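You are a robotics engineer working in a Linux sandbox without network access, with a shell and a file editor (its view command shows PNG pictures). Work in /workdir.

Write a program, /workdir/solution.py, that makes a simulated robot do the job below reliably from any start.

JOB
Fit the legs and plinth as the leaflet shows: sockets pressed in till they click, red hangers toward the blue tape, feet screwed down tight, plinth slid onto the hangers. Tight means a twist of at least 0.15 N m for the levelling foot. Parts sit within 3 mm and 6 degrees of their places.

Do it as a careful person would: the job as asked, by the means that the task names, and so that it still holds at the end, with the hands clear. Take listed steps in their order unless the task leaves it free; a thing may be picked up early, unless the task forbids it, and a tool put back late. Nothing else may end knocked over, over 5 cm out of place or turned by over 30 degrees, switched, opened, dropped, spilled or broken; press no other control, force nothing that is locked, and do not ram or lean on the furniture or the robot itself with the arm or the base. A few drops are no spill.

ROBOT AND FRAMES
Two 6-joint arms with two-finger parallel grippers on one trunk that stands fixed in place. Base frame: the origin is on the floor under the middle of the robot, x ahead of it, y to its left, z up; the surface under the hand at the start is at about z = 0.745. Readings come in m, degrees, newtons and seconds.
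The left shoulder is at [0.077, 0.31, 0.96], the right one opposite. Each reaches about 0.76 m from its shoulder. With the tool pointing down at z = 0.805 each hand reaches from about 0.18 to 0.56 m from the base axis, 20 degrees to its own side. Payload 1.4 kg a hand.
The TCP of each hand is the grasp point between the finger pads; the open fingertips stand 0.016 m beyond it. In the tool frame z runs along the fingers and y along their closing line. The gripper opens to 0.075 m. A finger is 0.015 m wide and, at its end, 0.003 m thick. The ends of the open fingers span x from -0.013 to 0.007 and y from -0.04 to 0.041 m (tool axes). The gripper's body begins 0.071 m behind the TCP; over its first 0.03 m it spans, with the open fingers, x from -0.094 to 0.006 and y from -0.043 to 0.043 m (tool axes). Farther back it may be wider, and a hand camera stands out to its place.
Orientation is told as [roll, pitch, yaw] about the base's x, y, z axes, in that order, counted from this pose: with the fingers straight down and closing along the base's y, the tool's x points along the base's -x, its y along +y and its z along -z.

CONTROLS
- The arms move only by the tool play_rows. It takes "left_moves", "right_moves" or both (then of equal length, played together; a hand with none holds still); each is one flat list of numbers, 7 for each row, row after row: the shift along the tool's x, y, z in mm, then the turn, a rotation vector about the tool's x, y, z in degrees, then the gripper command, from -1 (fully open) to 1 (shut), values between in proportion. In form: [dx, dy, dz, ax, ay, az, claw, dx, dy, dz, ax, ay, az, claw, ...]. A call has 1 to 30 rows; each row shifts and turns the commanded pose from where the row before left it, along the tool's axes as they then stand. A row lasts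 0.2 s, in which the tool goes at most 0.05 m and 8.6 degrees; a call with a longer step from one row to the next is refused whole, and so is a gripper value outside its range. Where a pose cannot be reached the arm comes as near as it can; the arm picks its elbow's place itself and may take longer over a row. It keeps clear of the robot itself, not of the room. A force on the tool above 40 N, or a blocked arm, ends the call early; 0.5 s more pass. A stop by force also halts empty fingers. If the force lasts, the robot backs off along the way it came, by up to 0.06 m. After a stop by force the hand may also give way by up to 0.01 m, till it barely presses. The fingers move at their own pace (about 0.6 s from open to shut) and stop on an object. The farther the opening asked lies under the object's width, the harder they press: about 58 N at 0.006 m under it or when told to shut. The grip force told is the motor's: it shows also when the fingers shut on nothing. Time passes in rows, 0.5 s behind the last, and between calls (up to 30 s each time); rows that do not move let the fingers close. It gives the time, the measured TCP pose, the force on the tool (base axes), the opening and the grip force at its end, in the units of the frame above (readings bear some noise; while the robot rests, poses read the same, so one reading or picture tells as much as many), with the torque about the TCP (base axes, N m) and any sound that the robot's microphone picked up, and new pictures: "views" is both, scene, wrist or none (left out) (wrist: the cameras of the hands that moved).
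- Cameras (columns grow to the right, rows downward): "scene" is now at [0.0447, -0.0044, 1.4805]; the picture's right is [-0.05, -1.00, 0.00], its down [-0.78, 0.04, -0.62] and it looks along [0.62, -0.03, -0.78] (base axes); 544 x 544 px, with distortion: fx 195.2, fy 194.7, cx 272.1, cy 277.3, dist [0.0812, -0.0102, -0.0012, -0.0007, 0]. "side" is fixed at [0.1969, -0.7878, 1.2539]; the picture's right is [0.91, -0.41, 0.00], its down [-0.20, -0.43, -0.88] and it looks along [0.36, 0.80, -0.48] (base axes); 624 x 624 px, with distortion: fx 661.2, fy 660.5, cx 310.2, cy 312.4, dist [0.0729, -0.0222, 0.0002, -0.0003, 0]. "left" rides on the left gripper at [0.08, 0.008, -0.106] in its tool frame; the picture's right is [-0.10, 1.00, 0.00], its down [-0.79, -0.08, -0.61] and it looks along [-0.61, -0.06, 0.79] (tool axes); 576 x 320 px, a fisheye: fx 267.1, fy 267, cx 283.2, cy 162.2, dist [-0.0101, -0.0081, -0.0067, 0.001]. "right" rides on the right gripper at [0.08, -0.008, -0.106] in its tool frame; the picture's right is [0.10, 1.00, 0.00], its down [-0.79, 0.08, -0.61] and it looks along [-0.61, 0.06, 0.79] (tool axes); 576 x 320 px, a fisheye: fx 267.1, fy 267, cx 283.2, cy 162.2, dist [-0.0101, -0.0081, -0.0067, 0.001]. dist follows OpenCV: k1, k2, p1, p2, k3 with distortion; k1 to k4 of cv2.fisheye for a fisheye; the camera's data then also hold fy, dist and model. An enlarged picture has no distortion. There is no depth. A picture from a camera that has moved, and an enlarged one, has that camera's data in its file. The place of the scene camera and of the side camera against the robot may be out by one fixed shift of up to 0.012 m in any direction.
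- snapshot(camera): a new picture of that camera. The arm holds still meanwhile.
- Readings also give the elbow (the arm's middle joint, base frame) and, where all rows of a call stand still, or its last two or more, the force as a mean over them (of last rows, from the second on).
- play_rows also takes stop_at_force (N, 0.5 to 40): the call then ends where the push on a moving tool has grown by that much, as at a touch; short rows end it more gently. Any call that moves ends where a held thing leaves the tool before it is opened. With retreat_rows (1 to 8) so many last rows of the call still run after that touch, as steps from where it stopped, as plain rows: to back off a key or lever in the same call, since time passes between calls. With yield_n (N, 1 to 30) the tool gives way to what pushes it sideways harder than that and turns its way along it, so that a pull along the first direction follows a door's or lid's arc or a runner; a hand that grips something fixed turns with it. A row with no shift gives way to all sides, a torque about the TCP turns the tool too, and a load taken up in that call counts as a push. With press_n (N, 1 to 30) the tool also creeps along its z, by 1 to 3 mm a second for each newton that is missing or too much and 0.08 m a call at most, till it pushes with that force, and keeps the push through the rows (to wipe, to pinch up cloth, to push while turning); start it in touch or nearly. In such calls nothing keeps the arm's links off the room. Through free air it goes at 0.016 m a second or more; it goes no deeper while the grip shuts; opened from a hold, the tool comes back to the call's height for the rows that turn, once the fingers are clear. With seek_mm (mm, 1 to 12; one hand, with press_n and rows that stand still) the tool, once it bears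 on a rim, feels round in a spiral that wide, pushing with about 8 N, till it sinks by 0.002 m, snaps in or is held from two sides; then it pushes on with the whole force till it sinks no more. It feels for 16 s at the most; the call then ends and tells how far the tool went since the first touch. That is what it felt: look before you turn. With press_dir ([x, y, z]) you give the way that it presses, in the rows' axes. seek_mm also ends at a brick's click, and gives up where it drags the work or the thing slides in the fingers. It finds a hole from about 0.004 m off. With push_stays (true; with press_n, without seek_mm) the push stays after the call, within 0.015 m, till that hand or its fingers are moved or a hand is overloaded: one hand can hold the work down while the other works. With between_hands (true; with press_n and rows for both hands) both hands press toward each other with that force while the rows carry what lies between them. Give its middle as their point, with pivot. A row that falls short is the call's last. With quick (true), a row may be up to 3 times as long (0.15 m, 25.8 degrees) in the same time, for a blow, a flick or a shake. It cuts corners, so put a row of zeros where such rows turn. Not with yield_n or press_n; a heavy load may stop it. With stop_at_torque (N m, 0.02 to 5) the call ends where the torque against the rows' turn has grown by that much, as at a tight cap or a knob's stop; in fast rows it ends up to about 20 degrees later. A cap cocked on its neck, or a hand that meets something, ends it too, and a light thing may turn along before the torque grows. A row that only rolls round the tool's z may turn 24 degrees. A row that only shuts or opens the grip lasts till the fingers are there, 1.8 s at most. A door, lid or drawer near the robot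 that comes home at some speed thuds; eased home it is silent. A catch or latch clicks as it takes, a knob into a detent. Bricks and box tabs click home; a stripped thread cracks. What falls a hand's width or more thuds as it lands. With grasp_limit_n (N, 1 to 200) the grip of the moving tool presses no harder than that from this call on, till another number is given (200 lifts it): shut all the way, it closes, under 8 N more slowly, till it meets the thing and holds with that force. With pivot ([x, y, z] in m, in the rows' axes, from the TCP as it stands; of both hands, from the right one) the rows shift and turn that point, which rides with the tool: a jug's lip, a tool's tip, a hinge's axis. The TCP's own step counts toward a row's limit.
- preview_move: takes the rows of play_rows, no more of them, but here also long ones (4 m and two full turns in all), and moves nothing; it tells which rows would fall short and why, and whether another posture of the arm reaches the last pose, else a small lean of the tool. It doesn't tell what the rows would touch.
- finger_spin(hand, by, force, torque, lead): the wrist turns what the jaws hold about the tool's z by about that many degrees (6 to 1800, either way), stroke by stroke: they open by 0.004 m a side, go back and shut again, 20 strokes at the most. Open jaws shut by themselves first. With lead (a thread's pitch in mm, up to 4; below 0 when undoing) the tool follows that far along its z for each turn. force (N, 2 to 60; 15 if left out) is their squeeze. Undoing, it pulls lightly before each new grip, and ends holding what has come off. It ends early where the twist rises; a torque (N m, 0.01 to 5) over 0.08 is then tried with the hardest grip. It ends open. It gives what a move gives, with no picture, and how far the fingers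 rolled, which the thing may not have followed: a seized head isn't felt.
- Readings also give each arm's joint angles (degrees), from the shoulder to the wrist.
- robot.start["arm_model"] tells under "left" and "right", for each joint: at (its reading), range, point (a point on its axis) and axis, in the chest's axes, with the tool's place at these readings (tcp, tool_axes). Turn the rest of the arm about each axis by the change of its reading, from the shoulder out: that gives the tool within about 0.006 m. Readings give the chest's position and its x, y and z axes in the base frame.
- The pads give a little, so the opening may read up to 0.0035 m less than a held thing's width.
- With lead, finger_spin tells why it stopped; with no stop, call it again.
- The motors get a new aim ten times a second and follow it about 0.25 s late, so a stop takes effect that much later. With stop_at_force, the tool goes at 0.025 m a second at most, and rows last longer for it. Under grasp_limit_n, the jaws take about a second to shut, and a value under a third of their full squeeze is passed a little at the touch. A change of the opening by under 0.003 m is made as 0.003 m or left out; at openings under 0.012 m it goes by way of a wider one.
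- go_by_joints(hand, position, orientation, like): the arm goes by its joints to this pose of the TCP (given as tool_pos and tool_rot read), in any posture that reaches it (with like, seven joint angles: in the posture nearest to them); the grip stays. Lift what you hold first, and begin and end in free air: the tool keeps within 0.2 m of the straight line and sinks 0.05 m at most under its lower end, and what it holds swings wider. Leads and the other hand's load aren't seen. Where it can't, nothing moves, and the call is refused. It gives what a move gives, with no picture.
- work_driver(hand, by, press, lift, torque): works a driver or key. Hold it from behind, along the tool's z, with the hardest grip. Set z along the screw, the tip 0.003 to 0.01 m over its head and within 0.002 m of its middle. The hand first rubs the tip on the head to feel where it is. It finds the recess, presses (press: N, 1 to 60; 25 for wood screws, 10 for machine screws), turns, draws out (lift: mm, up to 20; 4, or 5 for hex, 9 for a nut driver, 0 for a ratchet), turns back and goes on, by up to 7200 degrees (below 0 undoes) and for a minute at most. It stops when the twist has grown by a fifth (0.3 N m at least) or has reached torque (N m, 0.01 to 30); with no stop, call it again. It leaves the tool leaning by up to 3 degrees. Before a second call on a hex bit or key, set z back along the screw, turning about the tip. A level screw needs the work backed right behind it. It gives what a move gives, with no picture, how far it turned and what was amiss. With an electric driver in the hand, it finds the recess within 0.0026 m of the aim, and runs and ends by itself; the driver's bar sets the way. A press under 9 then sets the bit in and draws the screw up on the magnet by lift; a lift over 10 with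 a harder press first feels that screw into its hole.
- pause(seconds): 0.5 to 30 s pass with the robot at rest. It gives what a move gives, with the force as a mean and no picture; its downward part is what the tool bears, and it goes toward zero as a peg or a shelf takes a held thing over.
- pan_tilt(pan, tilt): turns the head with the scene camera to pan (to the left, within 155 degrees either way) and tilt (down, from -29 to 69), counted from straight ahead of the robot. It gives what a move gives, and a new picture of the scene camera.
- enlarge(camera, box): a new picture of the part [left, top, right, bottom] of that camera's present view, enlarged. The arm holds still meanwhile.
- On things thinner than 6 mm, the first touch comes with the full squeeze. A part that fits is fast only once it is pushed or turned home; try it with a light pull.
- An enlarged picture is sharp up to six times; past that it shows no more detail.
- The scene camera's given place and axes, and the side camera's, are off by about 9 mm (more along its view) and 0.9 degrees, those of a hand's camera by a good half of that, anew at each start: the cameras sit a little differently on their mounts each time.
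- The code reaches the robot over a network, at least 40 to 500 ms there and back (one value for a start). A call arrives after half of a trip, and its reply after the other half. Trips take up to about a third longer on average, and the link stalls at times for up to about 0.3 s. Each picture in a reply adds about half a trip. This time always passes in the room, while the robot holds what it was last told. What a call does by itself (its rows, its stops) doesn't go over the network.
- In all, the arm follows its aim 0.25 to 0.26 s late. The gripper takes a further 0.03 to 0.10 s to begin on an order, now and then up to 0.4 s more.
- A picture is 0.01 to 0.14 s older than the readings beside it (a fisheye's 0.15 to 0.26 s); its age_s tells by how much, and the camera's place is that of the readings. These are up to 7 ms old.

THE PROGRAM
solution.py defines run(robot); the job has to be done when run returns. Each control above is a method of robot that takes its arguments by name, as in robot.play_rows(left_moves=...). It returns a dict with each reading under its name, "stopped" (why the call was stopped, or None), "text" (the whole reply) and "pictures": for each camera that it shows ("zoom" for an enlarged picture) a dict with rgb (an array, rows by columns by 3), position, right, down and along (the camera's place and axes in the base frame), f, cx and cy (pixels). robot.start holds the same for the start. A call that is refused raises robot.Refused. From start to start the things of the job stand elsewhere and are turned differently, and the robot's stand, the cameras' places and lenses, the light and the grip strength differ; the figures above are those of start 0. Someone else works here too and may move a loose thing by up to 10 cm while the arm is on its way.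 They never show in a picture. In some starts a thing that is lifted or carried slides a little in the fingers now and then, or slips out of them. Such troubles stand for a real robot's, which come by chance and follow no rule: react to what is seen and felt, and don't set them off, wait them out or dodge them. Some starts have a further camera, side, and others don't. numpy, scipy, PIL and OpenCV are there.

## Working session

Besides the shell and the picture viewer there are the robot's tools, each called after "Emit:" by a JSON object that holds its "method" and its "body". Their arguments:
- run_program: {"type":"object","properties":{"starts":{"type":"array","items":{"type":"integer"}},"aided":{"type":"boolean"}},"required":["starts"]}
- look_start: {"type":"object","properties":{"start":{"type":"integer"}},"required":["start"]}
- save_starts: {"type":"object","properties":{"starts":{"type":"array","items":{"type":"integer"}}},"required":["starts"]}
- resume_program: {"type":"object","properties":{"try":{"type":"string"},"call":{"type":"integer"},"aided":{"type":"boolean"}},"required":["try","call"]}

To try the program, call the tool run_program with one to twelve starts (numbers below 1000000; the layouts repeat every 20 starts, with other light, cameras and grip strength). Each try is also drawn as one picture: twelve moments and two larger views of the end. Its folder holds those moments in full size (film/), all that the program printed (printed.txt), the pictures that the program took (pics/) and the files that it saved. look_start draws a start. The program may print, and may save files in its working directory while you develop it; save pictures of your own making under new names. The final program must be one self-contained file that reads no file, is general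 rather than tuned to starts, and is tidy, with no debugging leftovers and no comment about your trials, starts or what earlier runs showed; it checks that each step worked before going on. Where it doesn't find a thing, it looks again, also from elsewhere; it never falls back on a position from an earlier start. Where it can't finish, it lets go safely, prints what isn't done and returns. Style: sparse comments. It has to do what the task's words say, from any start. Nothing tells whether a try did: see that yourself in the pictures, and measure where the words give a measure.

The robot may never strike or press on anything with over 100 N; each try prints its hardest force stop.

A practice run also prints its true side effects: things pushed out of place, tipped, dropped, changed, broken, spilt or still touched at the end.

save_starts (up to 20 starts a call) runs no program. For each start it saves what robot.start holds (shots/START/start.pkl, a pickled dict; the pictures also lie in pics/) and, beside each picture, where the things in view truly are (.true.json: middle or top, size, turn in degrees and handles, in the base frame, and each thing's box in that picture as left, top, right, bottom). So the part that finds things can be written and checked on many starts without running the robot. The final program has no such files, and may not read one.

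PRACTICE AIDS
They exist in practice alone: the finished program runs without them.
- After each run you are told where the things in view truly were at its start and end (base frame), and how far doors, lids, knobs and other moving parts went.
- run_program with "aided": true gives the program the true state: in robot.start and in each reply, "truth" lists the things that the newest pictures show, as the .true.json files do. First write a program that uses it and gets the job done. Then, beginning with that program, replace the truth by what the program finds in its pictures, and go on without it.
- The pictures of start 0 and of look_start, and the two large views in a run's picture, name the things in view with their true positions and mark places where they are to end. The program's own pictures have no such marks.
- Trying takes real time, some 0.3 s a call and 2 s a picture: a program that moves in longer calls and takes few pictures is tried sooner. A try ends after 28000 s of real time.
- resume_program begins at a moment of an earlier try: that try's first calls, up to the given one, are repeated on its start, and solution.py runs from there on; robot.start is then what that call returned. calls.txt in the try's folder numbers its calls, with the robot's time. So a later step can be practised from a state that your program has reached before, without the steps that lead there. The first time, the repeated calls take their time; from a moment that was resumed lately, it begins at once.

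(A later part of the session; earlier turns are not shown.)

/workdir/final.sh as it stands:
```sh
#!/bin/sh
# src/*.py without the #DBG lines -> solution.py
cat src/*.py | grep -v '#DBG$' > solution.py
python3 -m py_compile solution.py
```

```bash
cd /workdir && cat src/g_plan.py
```

```text
# ---------------------------------------------------------------- choosing grips and ways

PAD = shift(1.5 * MM, 0, 10 * MM)
PLAY = 13 * MM
FAR_LEANS = np.arange(41, 52, 1.0)
# Where the pads meet each part (mm), the yaw of their closing line, the width there (mm), a cost
# and, if not all will do, the tilts.
CONTACTS = {
    SOCKET: [((0, 0, 13.5), 0, 34.5, 0), ((0, 0, 2), 0, 50, 8)],
    POST: [((0, 0, 48), 0, 26, 0), ((0, 0, 64), 0, 26, 1), ((0, 0, 32), 0, 26, 1), ((0, 0, 15), 0, 26, 2),
           ((4, 0, 70), 0, 26, 7, *(90 - FAR_LEANS)), ((-4, 0, 8), 0, 26, 7, *(-90 - FAR_LEANS)),
           ((7, 0, 73), 0, 26, 14, *(90 - FAR_LEANS)), ((-7, 0, 5), 0, 26, 14, *(-90 - FAR_LEANS))],
    HANGER: [((0, 0, 12), 90, 34.9, 0), ((0, 0, 12), -90, 34.9, 0), ((0, 7.7, 12), 0, 50.2, 2), ((0, 7.7, 12), 180, 50.2, 2)],
    FOOT: [((0, 0, 22), 0, 42.4, 0)],
    PLINTH: [((x, 8, 72), yaw, 16, abs(x) / 25) for x in (0, 25, -25, 50, -50) for yaw in (0, 180)]
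    + [((x, -1.2 - 6 * math.sin(a) - 5.5 * abs(math.cos(a)), 42), 90 * side, 35.5, 16, -side * math.degrees(a))
       for x in (85, -85) for side in (1, -1) for a in np.radians([37.5, 41, 45, 49, 52.5, 60, 75, 90, 105, 120])],
}
MARGINS = {TRAY: 0, BOARD: 0, TRUNK: 0, LEAFLET: 8 * MM}
REGRIP, GRAZING = 7.0, 100.0
SCOOP_TILT, SCOOP_WIDTH = 35, 42 * MM


class Bulk:
    """Things as boxes, to tell how much room they leave."""

    def __init__(self, things, margin=None):
        self.boxes = []
        for thing in things:
            grow = MARGINS.get(thing.kind, 1.5 * MM if thing.place else 3 * MM) if margin is None else margin
            for centre, half, radius in thing.kind.boxes:
                T = thing.T @ pose(None, centre)
                self.boxes.append((T, half, radius, grow, np.abs(T[:3, :3]) @ (half + [radius, radius, 0]) + grow))

    def gap(self, P, radii=0.0, reach=10 * MM, over=None):
        """The least gap, up to `reach`, that each set of balls leaves. With `over`, all lower than that is left out."""
        flat, radii = P.reshape(-1, 3), np.broadcast_to(radii, P.shape[:-1]).ravel()
        gaps = np.full(len(flat), float(reach)) if over is not None else np.minimum(flat[:, 2] - TABLE_Z - radii, reach)
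        for T, half, radius, grow, extent in self.boxes:
            if over is not None and T[2, 3] + extent[2] < over:
                continue
            near = np.nonzero(np.abs(flat[:, 1] - T[1, 3]) < extent[1] + reach + radii)[0]
            near = near[(np.abs(flat[near] - T[:3, 3]) < extent + reach + radii[near, None]).all(1)]
            x, y, z = (np.abs((flat[near] - T[:3, 3]) @ T[:3, :3]) - half).T
            side = np.hypot(np.maximum(x, 0), np.maximum(y, 0)) + np.minimum(np.maximum(x, y), 0) - radius
            apart = np.hypot(np.maximum(side, 0), np.maximum(z, 0)) + np.minimum(np.maximum(side, z), 0)
            gaps[near] = np.minimum(gaps[near], apart - grow - radii[near])
        return gaps.reshape(P.shape[:-1]).min(-1)

    def room(self, tools, balls, reach=10 * MM):
        """The gap that the hand leaves at each tool pose."""
        tools = np.asarray(tools)
        return self.gap(balls[..., :3] @ np.swapaxes(tools[..., :3, :3], -1, -2) + tools[..., None, :3, 3], balls[..., 3], reach)


def freedom(arm, tools, away=0.0):
    """Roughly the degrees that the arm has left to its nearest limit."""
    tools = np.array(tools)
    tools[..., :3, 3] += away - arm.errors[12:15] * MM
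    q = joints(arm.hand, tools) - arm.errors[:6]
    return np.minimum(slack(q), (q[..., 2] - 28) / 1.6)


def strain(arm, tools, away=0.0):
    """The cost of the arm's posture at each tool pose, and a step away from it."""
    free = np.minimum(freedom(arm, tools), freedom(arm, tools, away))
    lean = np.degrees(np.arccos(np.clip(-np.asarray(tools)[..., 2, 2], -1, 1)))
    cost = (lean / 22)**2 + (np.maximum(0, 20 - free) / 7)**2 + 6 * np.maximum(0, 3 - free)
    return np.where((free > 1) & (lean < 72), cost, np.inf)


def crowding(gap):
    return np.where(gap > -2.5 * MM, (np.maximum(0, 8 * MM - gap) / (4 * MM))**2 + GRAZING * (gap < 0.8 * MM), np.inf)


def lifted(arm, T, z=None):
    """T at the height z, drawn in and leaned as far as the elbow and the wrist demand."""
    T = T if z is None else raised(T, z - T[2, 3])
    for _ in range(15):
        q = joints(arm.hand, T) - arm.errors[:6]
        inward = unit([0.06 - T[0, 3], 0.3 * SIDE[arm.hand] - T[1, 3], 0])
        T = nudged(T, np.r_[inward * 6 * MM * (q[2] < 36), np.cross(UP, inward) * 0.03 * (q[3] > 84)])
    return T


def tipped(degrees):
    """The plinth that lies on its clips, raised by its upper edge: it rocks on the clips, then on its lower edge."""
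    return about(rot("x", -min(degrees, 20.4)), (0, -8.3, 22.3)) @ rot("x", -max(0, degrees - 20.4))


def scooping(T, G):
    """Tool poses that bring a fingertip under the edge of the plinth at T and lift it to where the fingers shut at G,
    and those that then stand it up."""
    tilt, edge = max(0, 90 - angle(T[:3, 2], UP)), np.array([0, 0, 0.088])
    flat, shut = T @ inv(tipped(tilt)), tipped(SCOOP_TILT) @ G
    pad = apply(tipped(SCOOP_TILT), edge + [0, (0.016 - SCOOP_WIDTH) / 2, 0])
    lifting = [moved(shut, apply(tipped(degrees), edge) - pad) for degrees in np.arange(tilt, max(25, tilt + 1), 4)]
    raising = [tipped(degrees) @ G for degrees in np.linspace(SCOOP_TILT, 90, 20)]
    return flat @ np.array([moved(lifting[0], [0, 0, 0.018])] + lifting + [shut]), flat @ np.array(raising)


class Grips:
    """Tool poses in a part's axes, each with the turns that make no difference to the part."""

    def __init__(self, kind, arms, rows=None):
        if rows is None:
            own = Bulk([Thing(kind, shift(z=1))], 0)
            rows = [(shift(*np.array(point) * MM) @ rot("z", yaw) @ rot("y", tilt) @ DOWN @ inv(PAD), width * MM, cost)
                    for point, yaw, width, cost, *some in CONTACTS[kind] for tilt in some or np.arange(-180, 180, 7.5)]
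            rows = [r for r in rows if own.room(raised(r[0], 1), hand_balls("left", r[1], r[1] + PLAY)) > 1 * MM]
        self.kind, self.arms = kind, arms
        self.tools = kind.same @ np.array([r[0] for r in rows])[:, None]
        self.widths, self.costs = np.array([r[1:] for r in rows]).T
        self.dislike = np.zeros((len(arms),) + self.tools.shape[:2])
        self.balls = {arm: np.array([hand_balls(arm.hand, w, w + PLAY) for w in self.widths]) for arm in arms}

    def strains(self, arm, T, fitting):
        tools = T @ self.tools
        cost = strain(arm, tools, T[:3, :3] @ WAITING[self.kind][:3, 3] if fitting else UP * 0.03) + self.costs[:, None]
        if fitting:
            sight = np.degrees(np.arccos(np.clip(0.61 * tools[..., 2, 0] - 0.79 * tools[..., 2, 2], -1, 1)))
            cost = 2 * cost + (np.maximum(0, sight - 55) / 8)**2
        if fitting and self.kind is SOCKET:
            wrist = tools[..., :2, 3] + tools[..., :2, :3] @ [-0.044, 0, -0.22]
            cost += (np.linalg.norm(wrist - T[:2, 3], axis=-1) / 0.05)**2
        if fitting and self.kind is FOOT:
            cost += (8 / np.maximum(np.isfinite(cost).sum(1, keepdims=True), 0.5))**2
        return np.where(cost < 40, cost, np.inf)

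    def rate(self, T, bulk, fitting=False):
        """The cost of holding the part at T, by arm, grip and turn."""
        costs = np.array([self.strains(arm, T, fitting) for arm in self.arms]) + self.dislike
        for arm, cost in zip(self.arms, costs):
            grip, spin = np.nonzero(np.isfinite(cost))
            if len(grip):
                cost[grip, spin] += crowding(bulk.room(T @ self.tools[grip, spin], self.balls[arm][grip]))
        return costs


class Move:
    """Take the thing, its pose being counted as `start`, with the tool at G in its axes, and bring it to `goal`."""

    def __init__(self, cost, arm=None, thing=None, start=None, G=None, width=None, goal=None, last=True):
        self.cost, self.arm, self.thing, self.start = cost, arm, thing, start
        self.G, self.width, self.goal, self.last = G, width, goal, last


def cheapest(moves):
    return min(moves, key=lambda m: m.cost, default=Move(np.inf))


class Planner:
    def __init__(self, scene, arms):
        self.scene, self.arms = scene, arms
        self.grips = {kind: Grips(kind, arms) for kind in PARTS}
        self.dice = np.random.default_rng(0)

    def bulk(self, *without):
        trunk = Thing(TRUNK, shift(*np.mean([arm.errors[12:15] for arm in self.arms], 0) * MM))
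        return Bulk([thing for thing in self.scene.things if thing not in without] + [trunk])

    def vary(self, amount):
        """Shuffles the costs of the grips, so that what has just failed is not planned again."""
        for grips in self.grips.values():
            arms, tools, spins = grips.dislike.shape
            grips.dislike = amount * sum(self.dice.random((arms, *shape)) for shape in ((1, 1), (tools, 1), (1, spins)))

    def spots(self, kind, turns, bulk, keep_clear=None, far_too=False):
        """Level, roomy poses to put a part down at, with a cost. With keep_clear, away from the floor and from that."""
        scene, found = self.scene, []
        grid = [(x, y, 0) for x in np.arange(-0.125, 0.13, 0.03) for y in np.arange(-0.48, 0.481, 0.03)]
        grid = apply(scene.tray.T, [p for p in grid if abs(p[0] - MAT[0]) > 0.15 or abs(p[1] - MAT[1]) > 0.165])
        if keep_clear is None:
            grid = np.r_[grid, apply(scene.board.T, [(x * MM, y * MM, 0) for x in (-20, 0, 20) for y in (-85, -50, -12, 30, 70)])]
        grid[:, 2] = scene.ground(grid)
        tall = bulk.gap(grid[:, None] + UP * 0.025, 0, 0.1, over=0.78)
        x, y, _ = apply(inv(scene.tray.T), grid).T
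        brink = 12 * (kind is FOOT) * ((x < -0.1) | (np.abs(y) > 0.43))
        far = [np.hypot(grid[:, 0] - 0.06, grid[:, 1] - 0.3 * SIDE[arm.hand]) for arm in self.arms]
        left, right = (np.maximum(np.abs(d - 0.35) - 0.06, 0) / 0.04 for d in far)
        outer = [np.abs(d - 0.47) / 0.02 for d in far] if far_too else []
        for R in turns:
            R = moved(R, -apply(R, kind.shape.middle))
            R = raised(R, -apply(R, kind.shape.corners)[:, 2].min())
            P = apply(R, kind.shape.points[::5])
            under = np.concatenate([P[P[:, 2] < 6 * MM] * [1, 1, 0] + [x, y, 0] for x, y in square(16 * MM)])
            step = scene.ground((grid[:, None] + under).reshape(-1, 3)).reshape(len(grid), -1) - grid[:, 2:]
            # The ends of a long part may stand out over lower ground, but not bear on higher.
            fine = ((step == 0) | (step < 0) & (np.linalg.norm(under, axis=1) > 0.085)).all(1)
            for z in set(grid[fine, 2]):
                here = fine & (grid[:, 2] == z)
                fine[here] = bulk.gap(grid[here, None] + P, 0, 12 * MM, over=z + 3 * MM) > 9 * MM
            if keep_clear is not None and fine.any():
                fine[fine] = keep_clear.gap(grid[fine, None] + P, 0, 0.04, over=0) > 0.035
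            cost = np.where(fine, (0.1 - tall) / 0.025 + brink, np.inf)
            chosen = set()
            for ease in (left + right, 2 * left, 2 * right):
                first = np.argmin(cost + ease)
                chosen |= {first, np.argmin(cost + ease + 9 * (np.linalg.norm(grid - grid[first], axis=1) < 0.06))}
            chosen |= {np.argmin(cost + ease) for ease in outer}
            found += [(moved(R, grid[i]), cost[i] / 2) for i in sorted(chosen) if fine[i]]
        return found

    def route(self, thing, goals, bulk, fitting, turns=()):
        """The first move of the cheapest way to one of the goals, perhaps by way of putting the thing down."""
        grips = self.grips[thing.kind]
        start = grips.rate(thing.T, bulk)
        if not goals or not np.isfinite(start).any():
            return Move(np.inf)
        stops = goals + self.spots(thing.kind, turns, bulk, far_too=len(turns) > 12) if turns else goals
        rates = [grips.rate(T, bulk, fitting and i < len(goals)) for i, (T, _) in enumerate(stops)]
        holding, extra = np.array([r.min(-1) for r in rates]), np.array([cost for _, cost in stops])
        ending = np.arange(len(stops)) < len(goals)
        onward = np.where(ending, extra, np.inf)
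        for _ in range(3):
            in_hand = (holding + onward[:, None, None]).min(0)
            onward = np.where(ending, extra, (holding + in_hand).min((1, 2)) + extra + REGRIP * (1 + (thing.kind is FOOT)))
        total = start.min(-1) + holding + onward[:, None, None]
        stop, arm, grip = np.unravel_index(total.argmin(), total.shape)
        taken, put = start[arm, grip].argmin(), rates[stop][arm, grip].argmin()
        G = grips.tools[grip, put]
        return Move(total.min(), self.arms[arm], thing, thing.T @ grips.tools[grip, taken] @ inv(G), G, grips.widths[grip],
                    stops[stop][0], ending[stop])

    def intruders(self, kind, T, margin):
        """The loose things that lie where a thing of this kind is to be."""
        bulk = Bulk([Thing(kind, T)], margin)
        return [thing for thing in self.scene.loose if bulk.gap(apply(thing.T, thing.kind.shape.points), over=0) < 0]

    def out_of_the_way(self, thing, *boards):
        kind, bulk = thing.kind, self.bulk(thing)
        keep_clear = Bulk([Thing(BOARD, T) for T in (self.scene.board.T, *boards)] + [thing], 10 * MM)
        for rests in (kind.rests[:1], kind.steady):
            goals = self.spots(kind, [T for rest in rests for T in kind.lying(rest, 30)], bulk, keep_clear)
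            move = self.route(thing, goals, bulk, False)
            if move.cost < GRAZING:
                break
        move.last = False
        return move

    def towards(self, place, begun=None):
        """The next move that brings a part to the place, or clears the way for one."""
        kind, seat = place.kind, self.scene.board.T @ place.T
        things = [thing for thing in self.scene.loose if thing.kind is kind]
        for thing in self.intruders(kind, seat, 6 * MM):
            if thing.kind is not kind or len(things) > 1:
                return self.out_of_the_way(thing)
        best = cheapest(self.route(thing, [(seat, 0)], self.bulk(thing), True) for thing in things)
        things.sort(key=lambda t: self.grips[kind].rate(t.T, self.bulk(t)).min() + 3 * (t.T[2, 2] < 0.9) - 9 * (t is begun))
        for rests, enough in ((kind.rests[:1], REGRIP + 5), (kind.steady, np.inf)):
            turns = [T for rest in rests for T in kind.lying(rest, 15 if len(kind.same) > 2 and len(rests) == 1 else 30)]
            for thing in things:
                if best.cost < enough:
                    return best
                move = self.route(thing, [(seat, 0)], self.bulk(thing), True, turns)
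                best = cheapest([best, move])
                if move.cost < GRAZING:
                    return best
        return best if best.cost < GRAZING or not things else cheapest([best, self.make_room(things, seat)])

    def make_room(self, things, seat):
        """Moves a neighbour that keeps the hand from the parts or from their place."""
        wanted = []
        for T, thing in [(seat, None)] + [(thing.T, thing) for thing in things]:
            def rate(*without):
                return self.grips[things[0].kind].rate(T, self.bulk(thing, *without), thing is None).min()

            now, alone = min(rate(), 50), rate(*self.scene.loose)
            for other in self.scene.loose:
                apart = size(other.middle - T[:3, 3])
                if other is not thing and apart < 0.22 and alone < now - 3:
                    wanted.append((min(rate(other), 50) - now + 10 * apart, other))
        for _, other in sorted(wanted, key=lambda w: w[0]):
            move = self.out_of_the_way(other)
            if move.cost < GRAZING:
                return move
        return Move(np.inf)

    def hold_for(self, thing, *poses, fitting=False):
        """The best grip on a fitted thing, good also with the floor at each of the given poses."""
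        grips = self.grips[thing.kind]
        cost = grips.rate(thing.T, self.bulk(thing), fitting)
        for T in poses:
            cost += [grips.strains(arm, T @ thing.place.at, False) for arm in self.arms]
        arm, grip, spin = np.unravel_index(cost.argmin(), cost.shape)
        return Move(cost.min(), self.arms[arm], thing, thing.T, grips.tools[grip, spin], grips.widths[grip])

    def scoop(self, plinth):
        """The best grip by which to raise the plinth off its clips."""
        bulk, T, moves = self.bulk(plinth), plinth.T, []
        for arm, x, yaw, tilt in itertools.product(self.arms, np.arange(-3, 4) * 20 * MM, (0, 180), (0, -10, 10, -20, 20)):
            before = apply(T, list(itertools.product((x - 0.02, x + 0.02), [0], (0.088, 0.08, 0.1, 0.11, 0.12))))
            if self.scene.ground(before).max() < before[0, 2] - 5 * MM:
                G = shift(x, 8 * MM, 85 * MM) @ rot("z", yaw) @ rot("y", tilt) @ DOWN @ inv(PAD)
                tools = shift(z=9 * MM) @ np.concatenate(scooping(T, G))
                cost = strain(arm, tools, UP * 0.02) + crowding(bulk.room(tools, hand_balls(arm.hand, 0.016, SCOOP_WIDTH)))
                moves.append(Move(cost.max() + abs(x) / 0.02 + abs(tilt) / 3 + self.dice.random(), arm, plinth, T, G, 0.016))
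        return cheapest(moves)

    def better_board(self):
        """Poses of the floor at which the rest of the work is much easier than now, the best first."""
        scene, now = self.scene, self.scene.board.T
        todo = [p for p in scene.places if not p.done and p.kind in (SOCKET, FOOT, PLINTH)]
        legs, plinth = Bulk([Thing(p.kind, now @ p.T) for p in scene.places[:-1]], 1.5 * MM), self.grips[PLINTH]
        seated = now @ scene.places[-1].T @ plinth.tools
        extra = {PLINTH: np.array([crowding(legs.room(seated, plinth.balls[arm][:, None])) for arm in self.arms])}
        for thing in (thing for thing in scene.loose if thing.kind is PLINTH):
            extra[PLINTH] += np.minimum(plinth.rate(thing.T, Bulk([scene.tray])), 1.5 * REGRIP)

        def effort(B):
            strains = [np.array([self.grips[p.kind].strains(arm, B @ p.T, True) for arm in self.arms]) for p in todo]
            return sum(min(60, (cost + extra.get(p.kind, 0)).min()) * max(1, p.tries) for p, cost in zip(todo, strains))

        present, found = effort(now), []
        fixed, rim = Bulk([scene.tray, scene.leaflet]), BOARD.shape.points[:170] - UP * 0.012
        for dx, dy, yaw in itertools.product(np.arange(-0.1, 0.03, 0.02), np.arange(-0.04, 0.05, 0.02), range(-20, 21, 10)):
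            B = moved(now, [dx, dy, 0]) @ rot("z", yaw)
            price = 8 + math.hypot(dx, dy) / 0.03 + abs(yaw) / 8
            on_mat = np.abs(apply(inv(scene.tray.T), B[:3, 3])[:2] - MAT).max() < 0.085
            if on_mat and price + len(todo) < present and fixed.gap(apply(B, rim), over=TRAY_Z + 3 * MM) > 6 * MM:
                found.append((effort(B) + price, B))
        log("  board effort", present, min([cost for cost, _ in found], default=0))  #DBG
        return [B for cost, B in sorted(found, key=lambda f: f[0])[:12] if cost < present]

    def way(self, arm, start, goal, balls, bulk):
        """Tool poses that lead to the goal clear of everything: up, across by the joints and down, or else a way round."""
        ends = np.array([start, goal])
        room, free = np.minimum(bulk.room(ends, balls), 7 * MM), min(freedom(arm, ends).min() - 2, 0)

        def lack(tools, slope=0.08, most=11 * MM):
            apart = np.linalg.norm(np.array(tools)[:, None, :3, 3] - ends[:, :3, 3], axis=-1)
            wanted = np.minimum((room - 3 * MM + slope * apart).min(1), most)
            return max((wanted - bulk.room(tools, balls, most)).max(), (free - freedom(arm, tools).min()) * 3 * MM, 0)

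        ways = []
        for z in np.arange(ends[:, 2, 3].min(), 1.06, 0.02):
            a, b = (lifted(arm, T, z) if z > T[2, 3] + 1e-6 else T for T in ends)
            across = swing(arm.hand, a, b, 6)
            tools = line(start, a, 25 * MM) + across + line(b, goal, 20 * MM)
            ways.append((lack(tools), round(lack([a] + across, 1, 26 * MM), 3), z, tools))
            if not any(ways[-1][:2]):
                break
        short, _, _, tools = min(ways)
        if short > 2 * MM:
            round_about = self.detour(arm, start, goal, lambda A, B: not lack(swing(arm.hand, A, B, 3)))
            log("  detour", short / MM, len(round_about))  #DBG
            if round_about:
                return [T for A, B in zip(round_about, round_about[1:]) for T in swing(arm.hand, A, B, 3)]
        if short > 9 * MM:
            raise Trouble("there is no clear way for the hand")
        return tools

    def detour(self, arm, start, goal, clear):
        """Poses from start to goal with clear swings between them: two random trees are grown till they meet."""
        trees = [[(joints(arm.hand, T), [T])] for T in (start, goal)]
        a, b = trees[0][0][0], trees[1][0][0]
        for i in range(1500):
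            own, other = trees[i % 2], trees[1 - i % 2]
            aim = a + (b - a) * self.dice.random() + self.dice.normal(0, 18, 6)
            q, path = min(own, key=lambda node: size(node[0] - aim))
            q = q + unit(aim - q) * self.dice.uniform(3, 20)
            path = path + [links(arm.hand, q)[6]]
            if clear(*path[-2:]):
                own.append((q, path))
                rest = min(other, key=lambda node: size(node[0] - q))[1]
                if clear(path[-1], rest[-1]):
                    path = rest + path[::-1] if i % 2 else path + rest[::-1]
                    for k in range(len(path) - 2, 0, -1):
                        if clear(path[k - 1], path[k + 1]):
                            del path[k]
                    return path
        return []

    def stroke(self, foot):
        """The arm, the grip and the span of yaw (degrees) that turn a foot the farthest clockwise in one go."""
        grips, bulk, best = self.grips[FOOT], self.bulk(foot), (0, None, None, 0)
        T = pose(None, foot.T[:3, 3])
        for arm, costs in zip(self.arms, grips.rate(T, bulk)):
            for tools, cost in zip(grips.tools, costs):
                for first in np.nonzero(np.isfinite(cost))[0]:
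                    run = cost[first - np.arange(11)]
                    worth = np.arange(11) / (4 + np.maximum.accumulate(run))
                    if worth.max() > best[0]:
                        best = worth.max(), arm, tools[first], 15 * worth.argmax()
        return best[1:]
```

```bash
cd /workdir && for i in $(seq 55); do pgrep -f mock.py >/dev/null || break; sleep 10; done; cut -c1-110 /tmp/m0.txt /tmp/m1.txt; grep -c "done 15" /tmp/m0.txt /tmp/m1.txt
```

```text
0 19s sim 1324 calls 810 pics 239 done 15: Lso7 Lso1 DRAG right [-80.  20.   0.   0.   0. -20.] Lso~13 Rso1 Ls
1 32s sim 1497 calls 915 pics 257 done 15: Lso1 Lso~9 Rso1 Rha~1 DRAG right [-80.  20.   0.   0.   0. -20.] Ls
2 22s sim 1391 calls 841 pics 243 done 15: Lso0 Lso10 Rha~1 DRAG right [-80. -20.   0.   0.   0. -10.] Lso~8 R
3 22s sim 1324 calls 802 pics 237 done 15: Lso0 Lso1 Rpo~0 Rfo~1 DRAG right [-80. -40.   0.   0.   0.  20.] Ls
4 25s sim 1357 calls 836 pics 237 done 15: Lso1 Lso1 Lso6 Lso5 Lpo3 Lpo8 Lpo0 Lpo1 Lha14 Rha~9 Lha2 Rfo~18 Lfo
5 26s sim 1439 calls 861 pics 247 done 15: Lso1 Lso1 Lpo~0 Lfo~3 DRAG left [-80.  40.   0.   0.   0.   0.] Lso
6 21s sim 1333 calls 800 pics 237 done 15: Lso0 Lso0 Lpo~0 Lso~3 DRAG left [-80.   0.   0.   0.   0. -20.] Lso
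7 28s sim 1380 calls 835 pics 234 done 15: Lso1 Lso1 Lso1 Lso~8 Lso1 Lpo1 Lpo0 Lpo0 Lpo~34 Lpo0 Rha~12 Lha3 Lh
8 24s sim 1442 calls 860 pics 245 done 15: Lso1 Lso4 Lpo~0 Rfo~1 Rfo~2 DRAG right [-80. -40.   0.   0.   0.   
9 25s sim 1314 calls 796 pics 229 done 15: Lso0 Lso1 Lso11 Lso9 Lpo0 Lpo2 Lpo0 Lpo~23 Lpo0 Lha8 Rha~18 Lha6 Lf
10 24s sim 1416 calls 838 pics 241 done 15: Lso0 Lso2 Rha~1 Rfo~1 Rfo~3 DRAG right [-80. -40.   0.   0.   0.  
11 26s sim 1384 calls 834 pics 241 done 15: Lso0 Lso2 Lfo~0 DRAG right [-80. -40.   0.   0.   0.   0.] Lso1 Ls
12 25s sim 1460 calls 867 pics 245 done 15: Lso1 Lso0 Lpo~0 Rpo~0 DRAG right [-80.  40.   0.   0.   0. -10.] L
13 20s sim 1344 calls 809 pics 239 done 15: Lso0 Lso1 Lpo~0 DRAG left [-80. -40.   0.   0.   0. -20.] Lso8 Lso
14 26s sim 1485 calls 896 pics 253 done 15: Rso1 Lso~10 Rso1 Rfo~0 Rha~1 Rfo~2 DRAG right [-80. -40.   0.   0.
15 17s sim 1291 calls 786 pics 227 done 15: Lso0 Lso0 Lso2 Lso~12 Lso1 Lpo0 Lpo1 Lpo0 Lpo0 Rha7 Rha~8 Rha1 Lfo
16 26s sim 1421 calls 845 pics 243 done 15: Lso0 Lso0 Lfo~1 Lfo~1 DRAG right [-80. -40.   0.   0.   0.   0.] L
17 19s sim 1313 calls 791 pics 235 done 15: Lso0 Lso0 DRAG right [-80.   0.   0.   0.   0. -20.] Lso1 Lso~12 L
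18 23s sim 1386 calls 832 pics 241 done 15: Lso2 Lso0 Rpo~0 Rfo~1 Rha~3 DRAG right [-80. -40.   0.   0.   0.  
19 22s sim 1393 calls 835 pics 241 done 15: Lso0 Lso0 Rha~1 Rfo~1 Lfo~3 DRAG right [-80. -40.   0.   0.   0.  
/tmp/m0.txt:10
/tmp/m1.txt:10
```

```bash
cd /workdir && rm -rf /tmp/src_036 && cp -r src /tmp/src_036 && ./final.sh && python3 /tmp/unused.py; awk 'length>132' solution.py | wc -l; grep -nE "\blog\(|dbg|DBG|traceback|open\(['\"]|pickle|truth" solution.py; wc -l solution.py; python3 -m pyflakes solution.py 2>&1 | head; cp solution.py /tmp/final_036.py; md5sum solution.py
```

```text
attrs never read set()
globals once []
undefined set()
0
343:        self.tone = np.log(cv2.GaussianBlur(self.rgb, (0, 0), 0.9) + 30)
873:        r, g, b = np.moveaxis(np.log((cv2.GaussianBlur(self.rgb, (0, 0), 1.0) + 8) / (np.median(wood, axis=0) + 8)), 2, 0)
2402 solution.py
python3.13: No module named pyflakes
1df24df0aea82cc5f6e7b2047ea5e50c  solution.py
```

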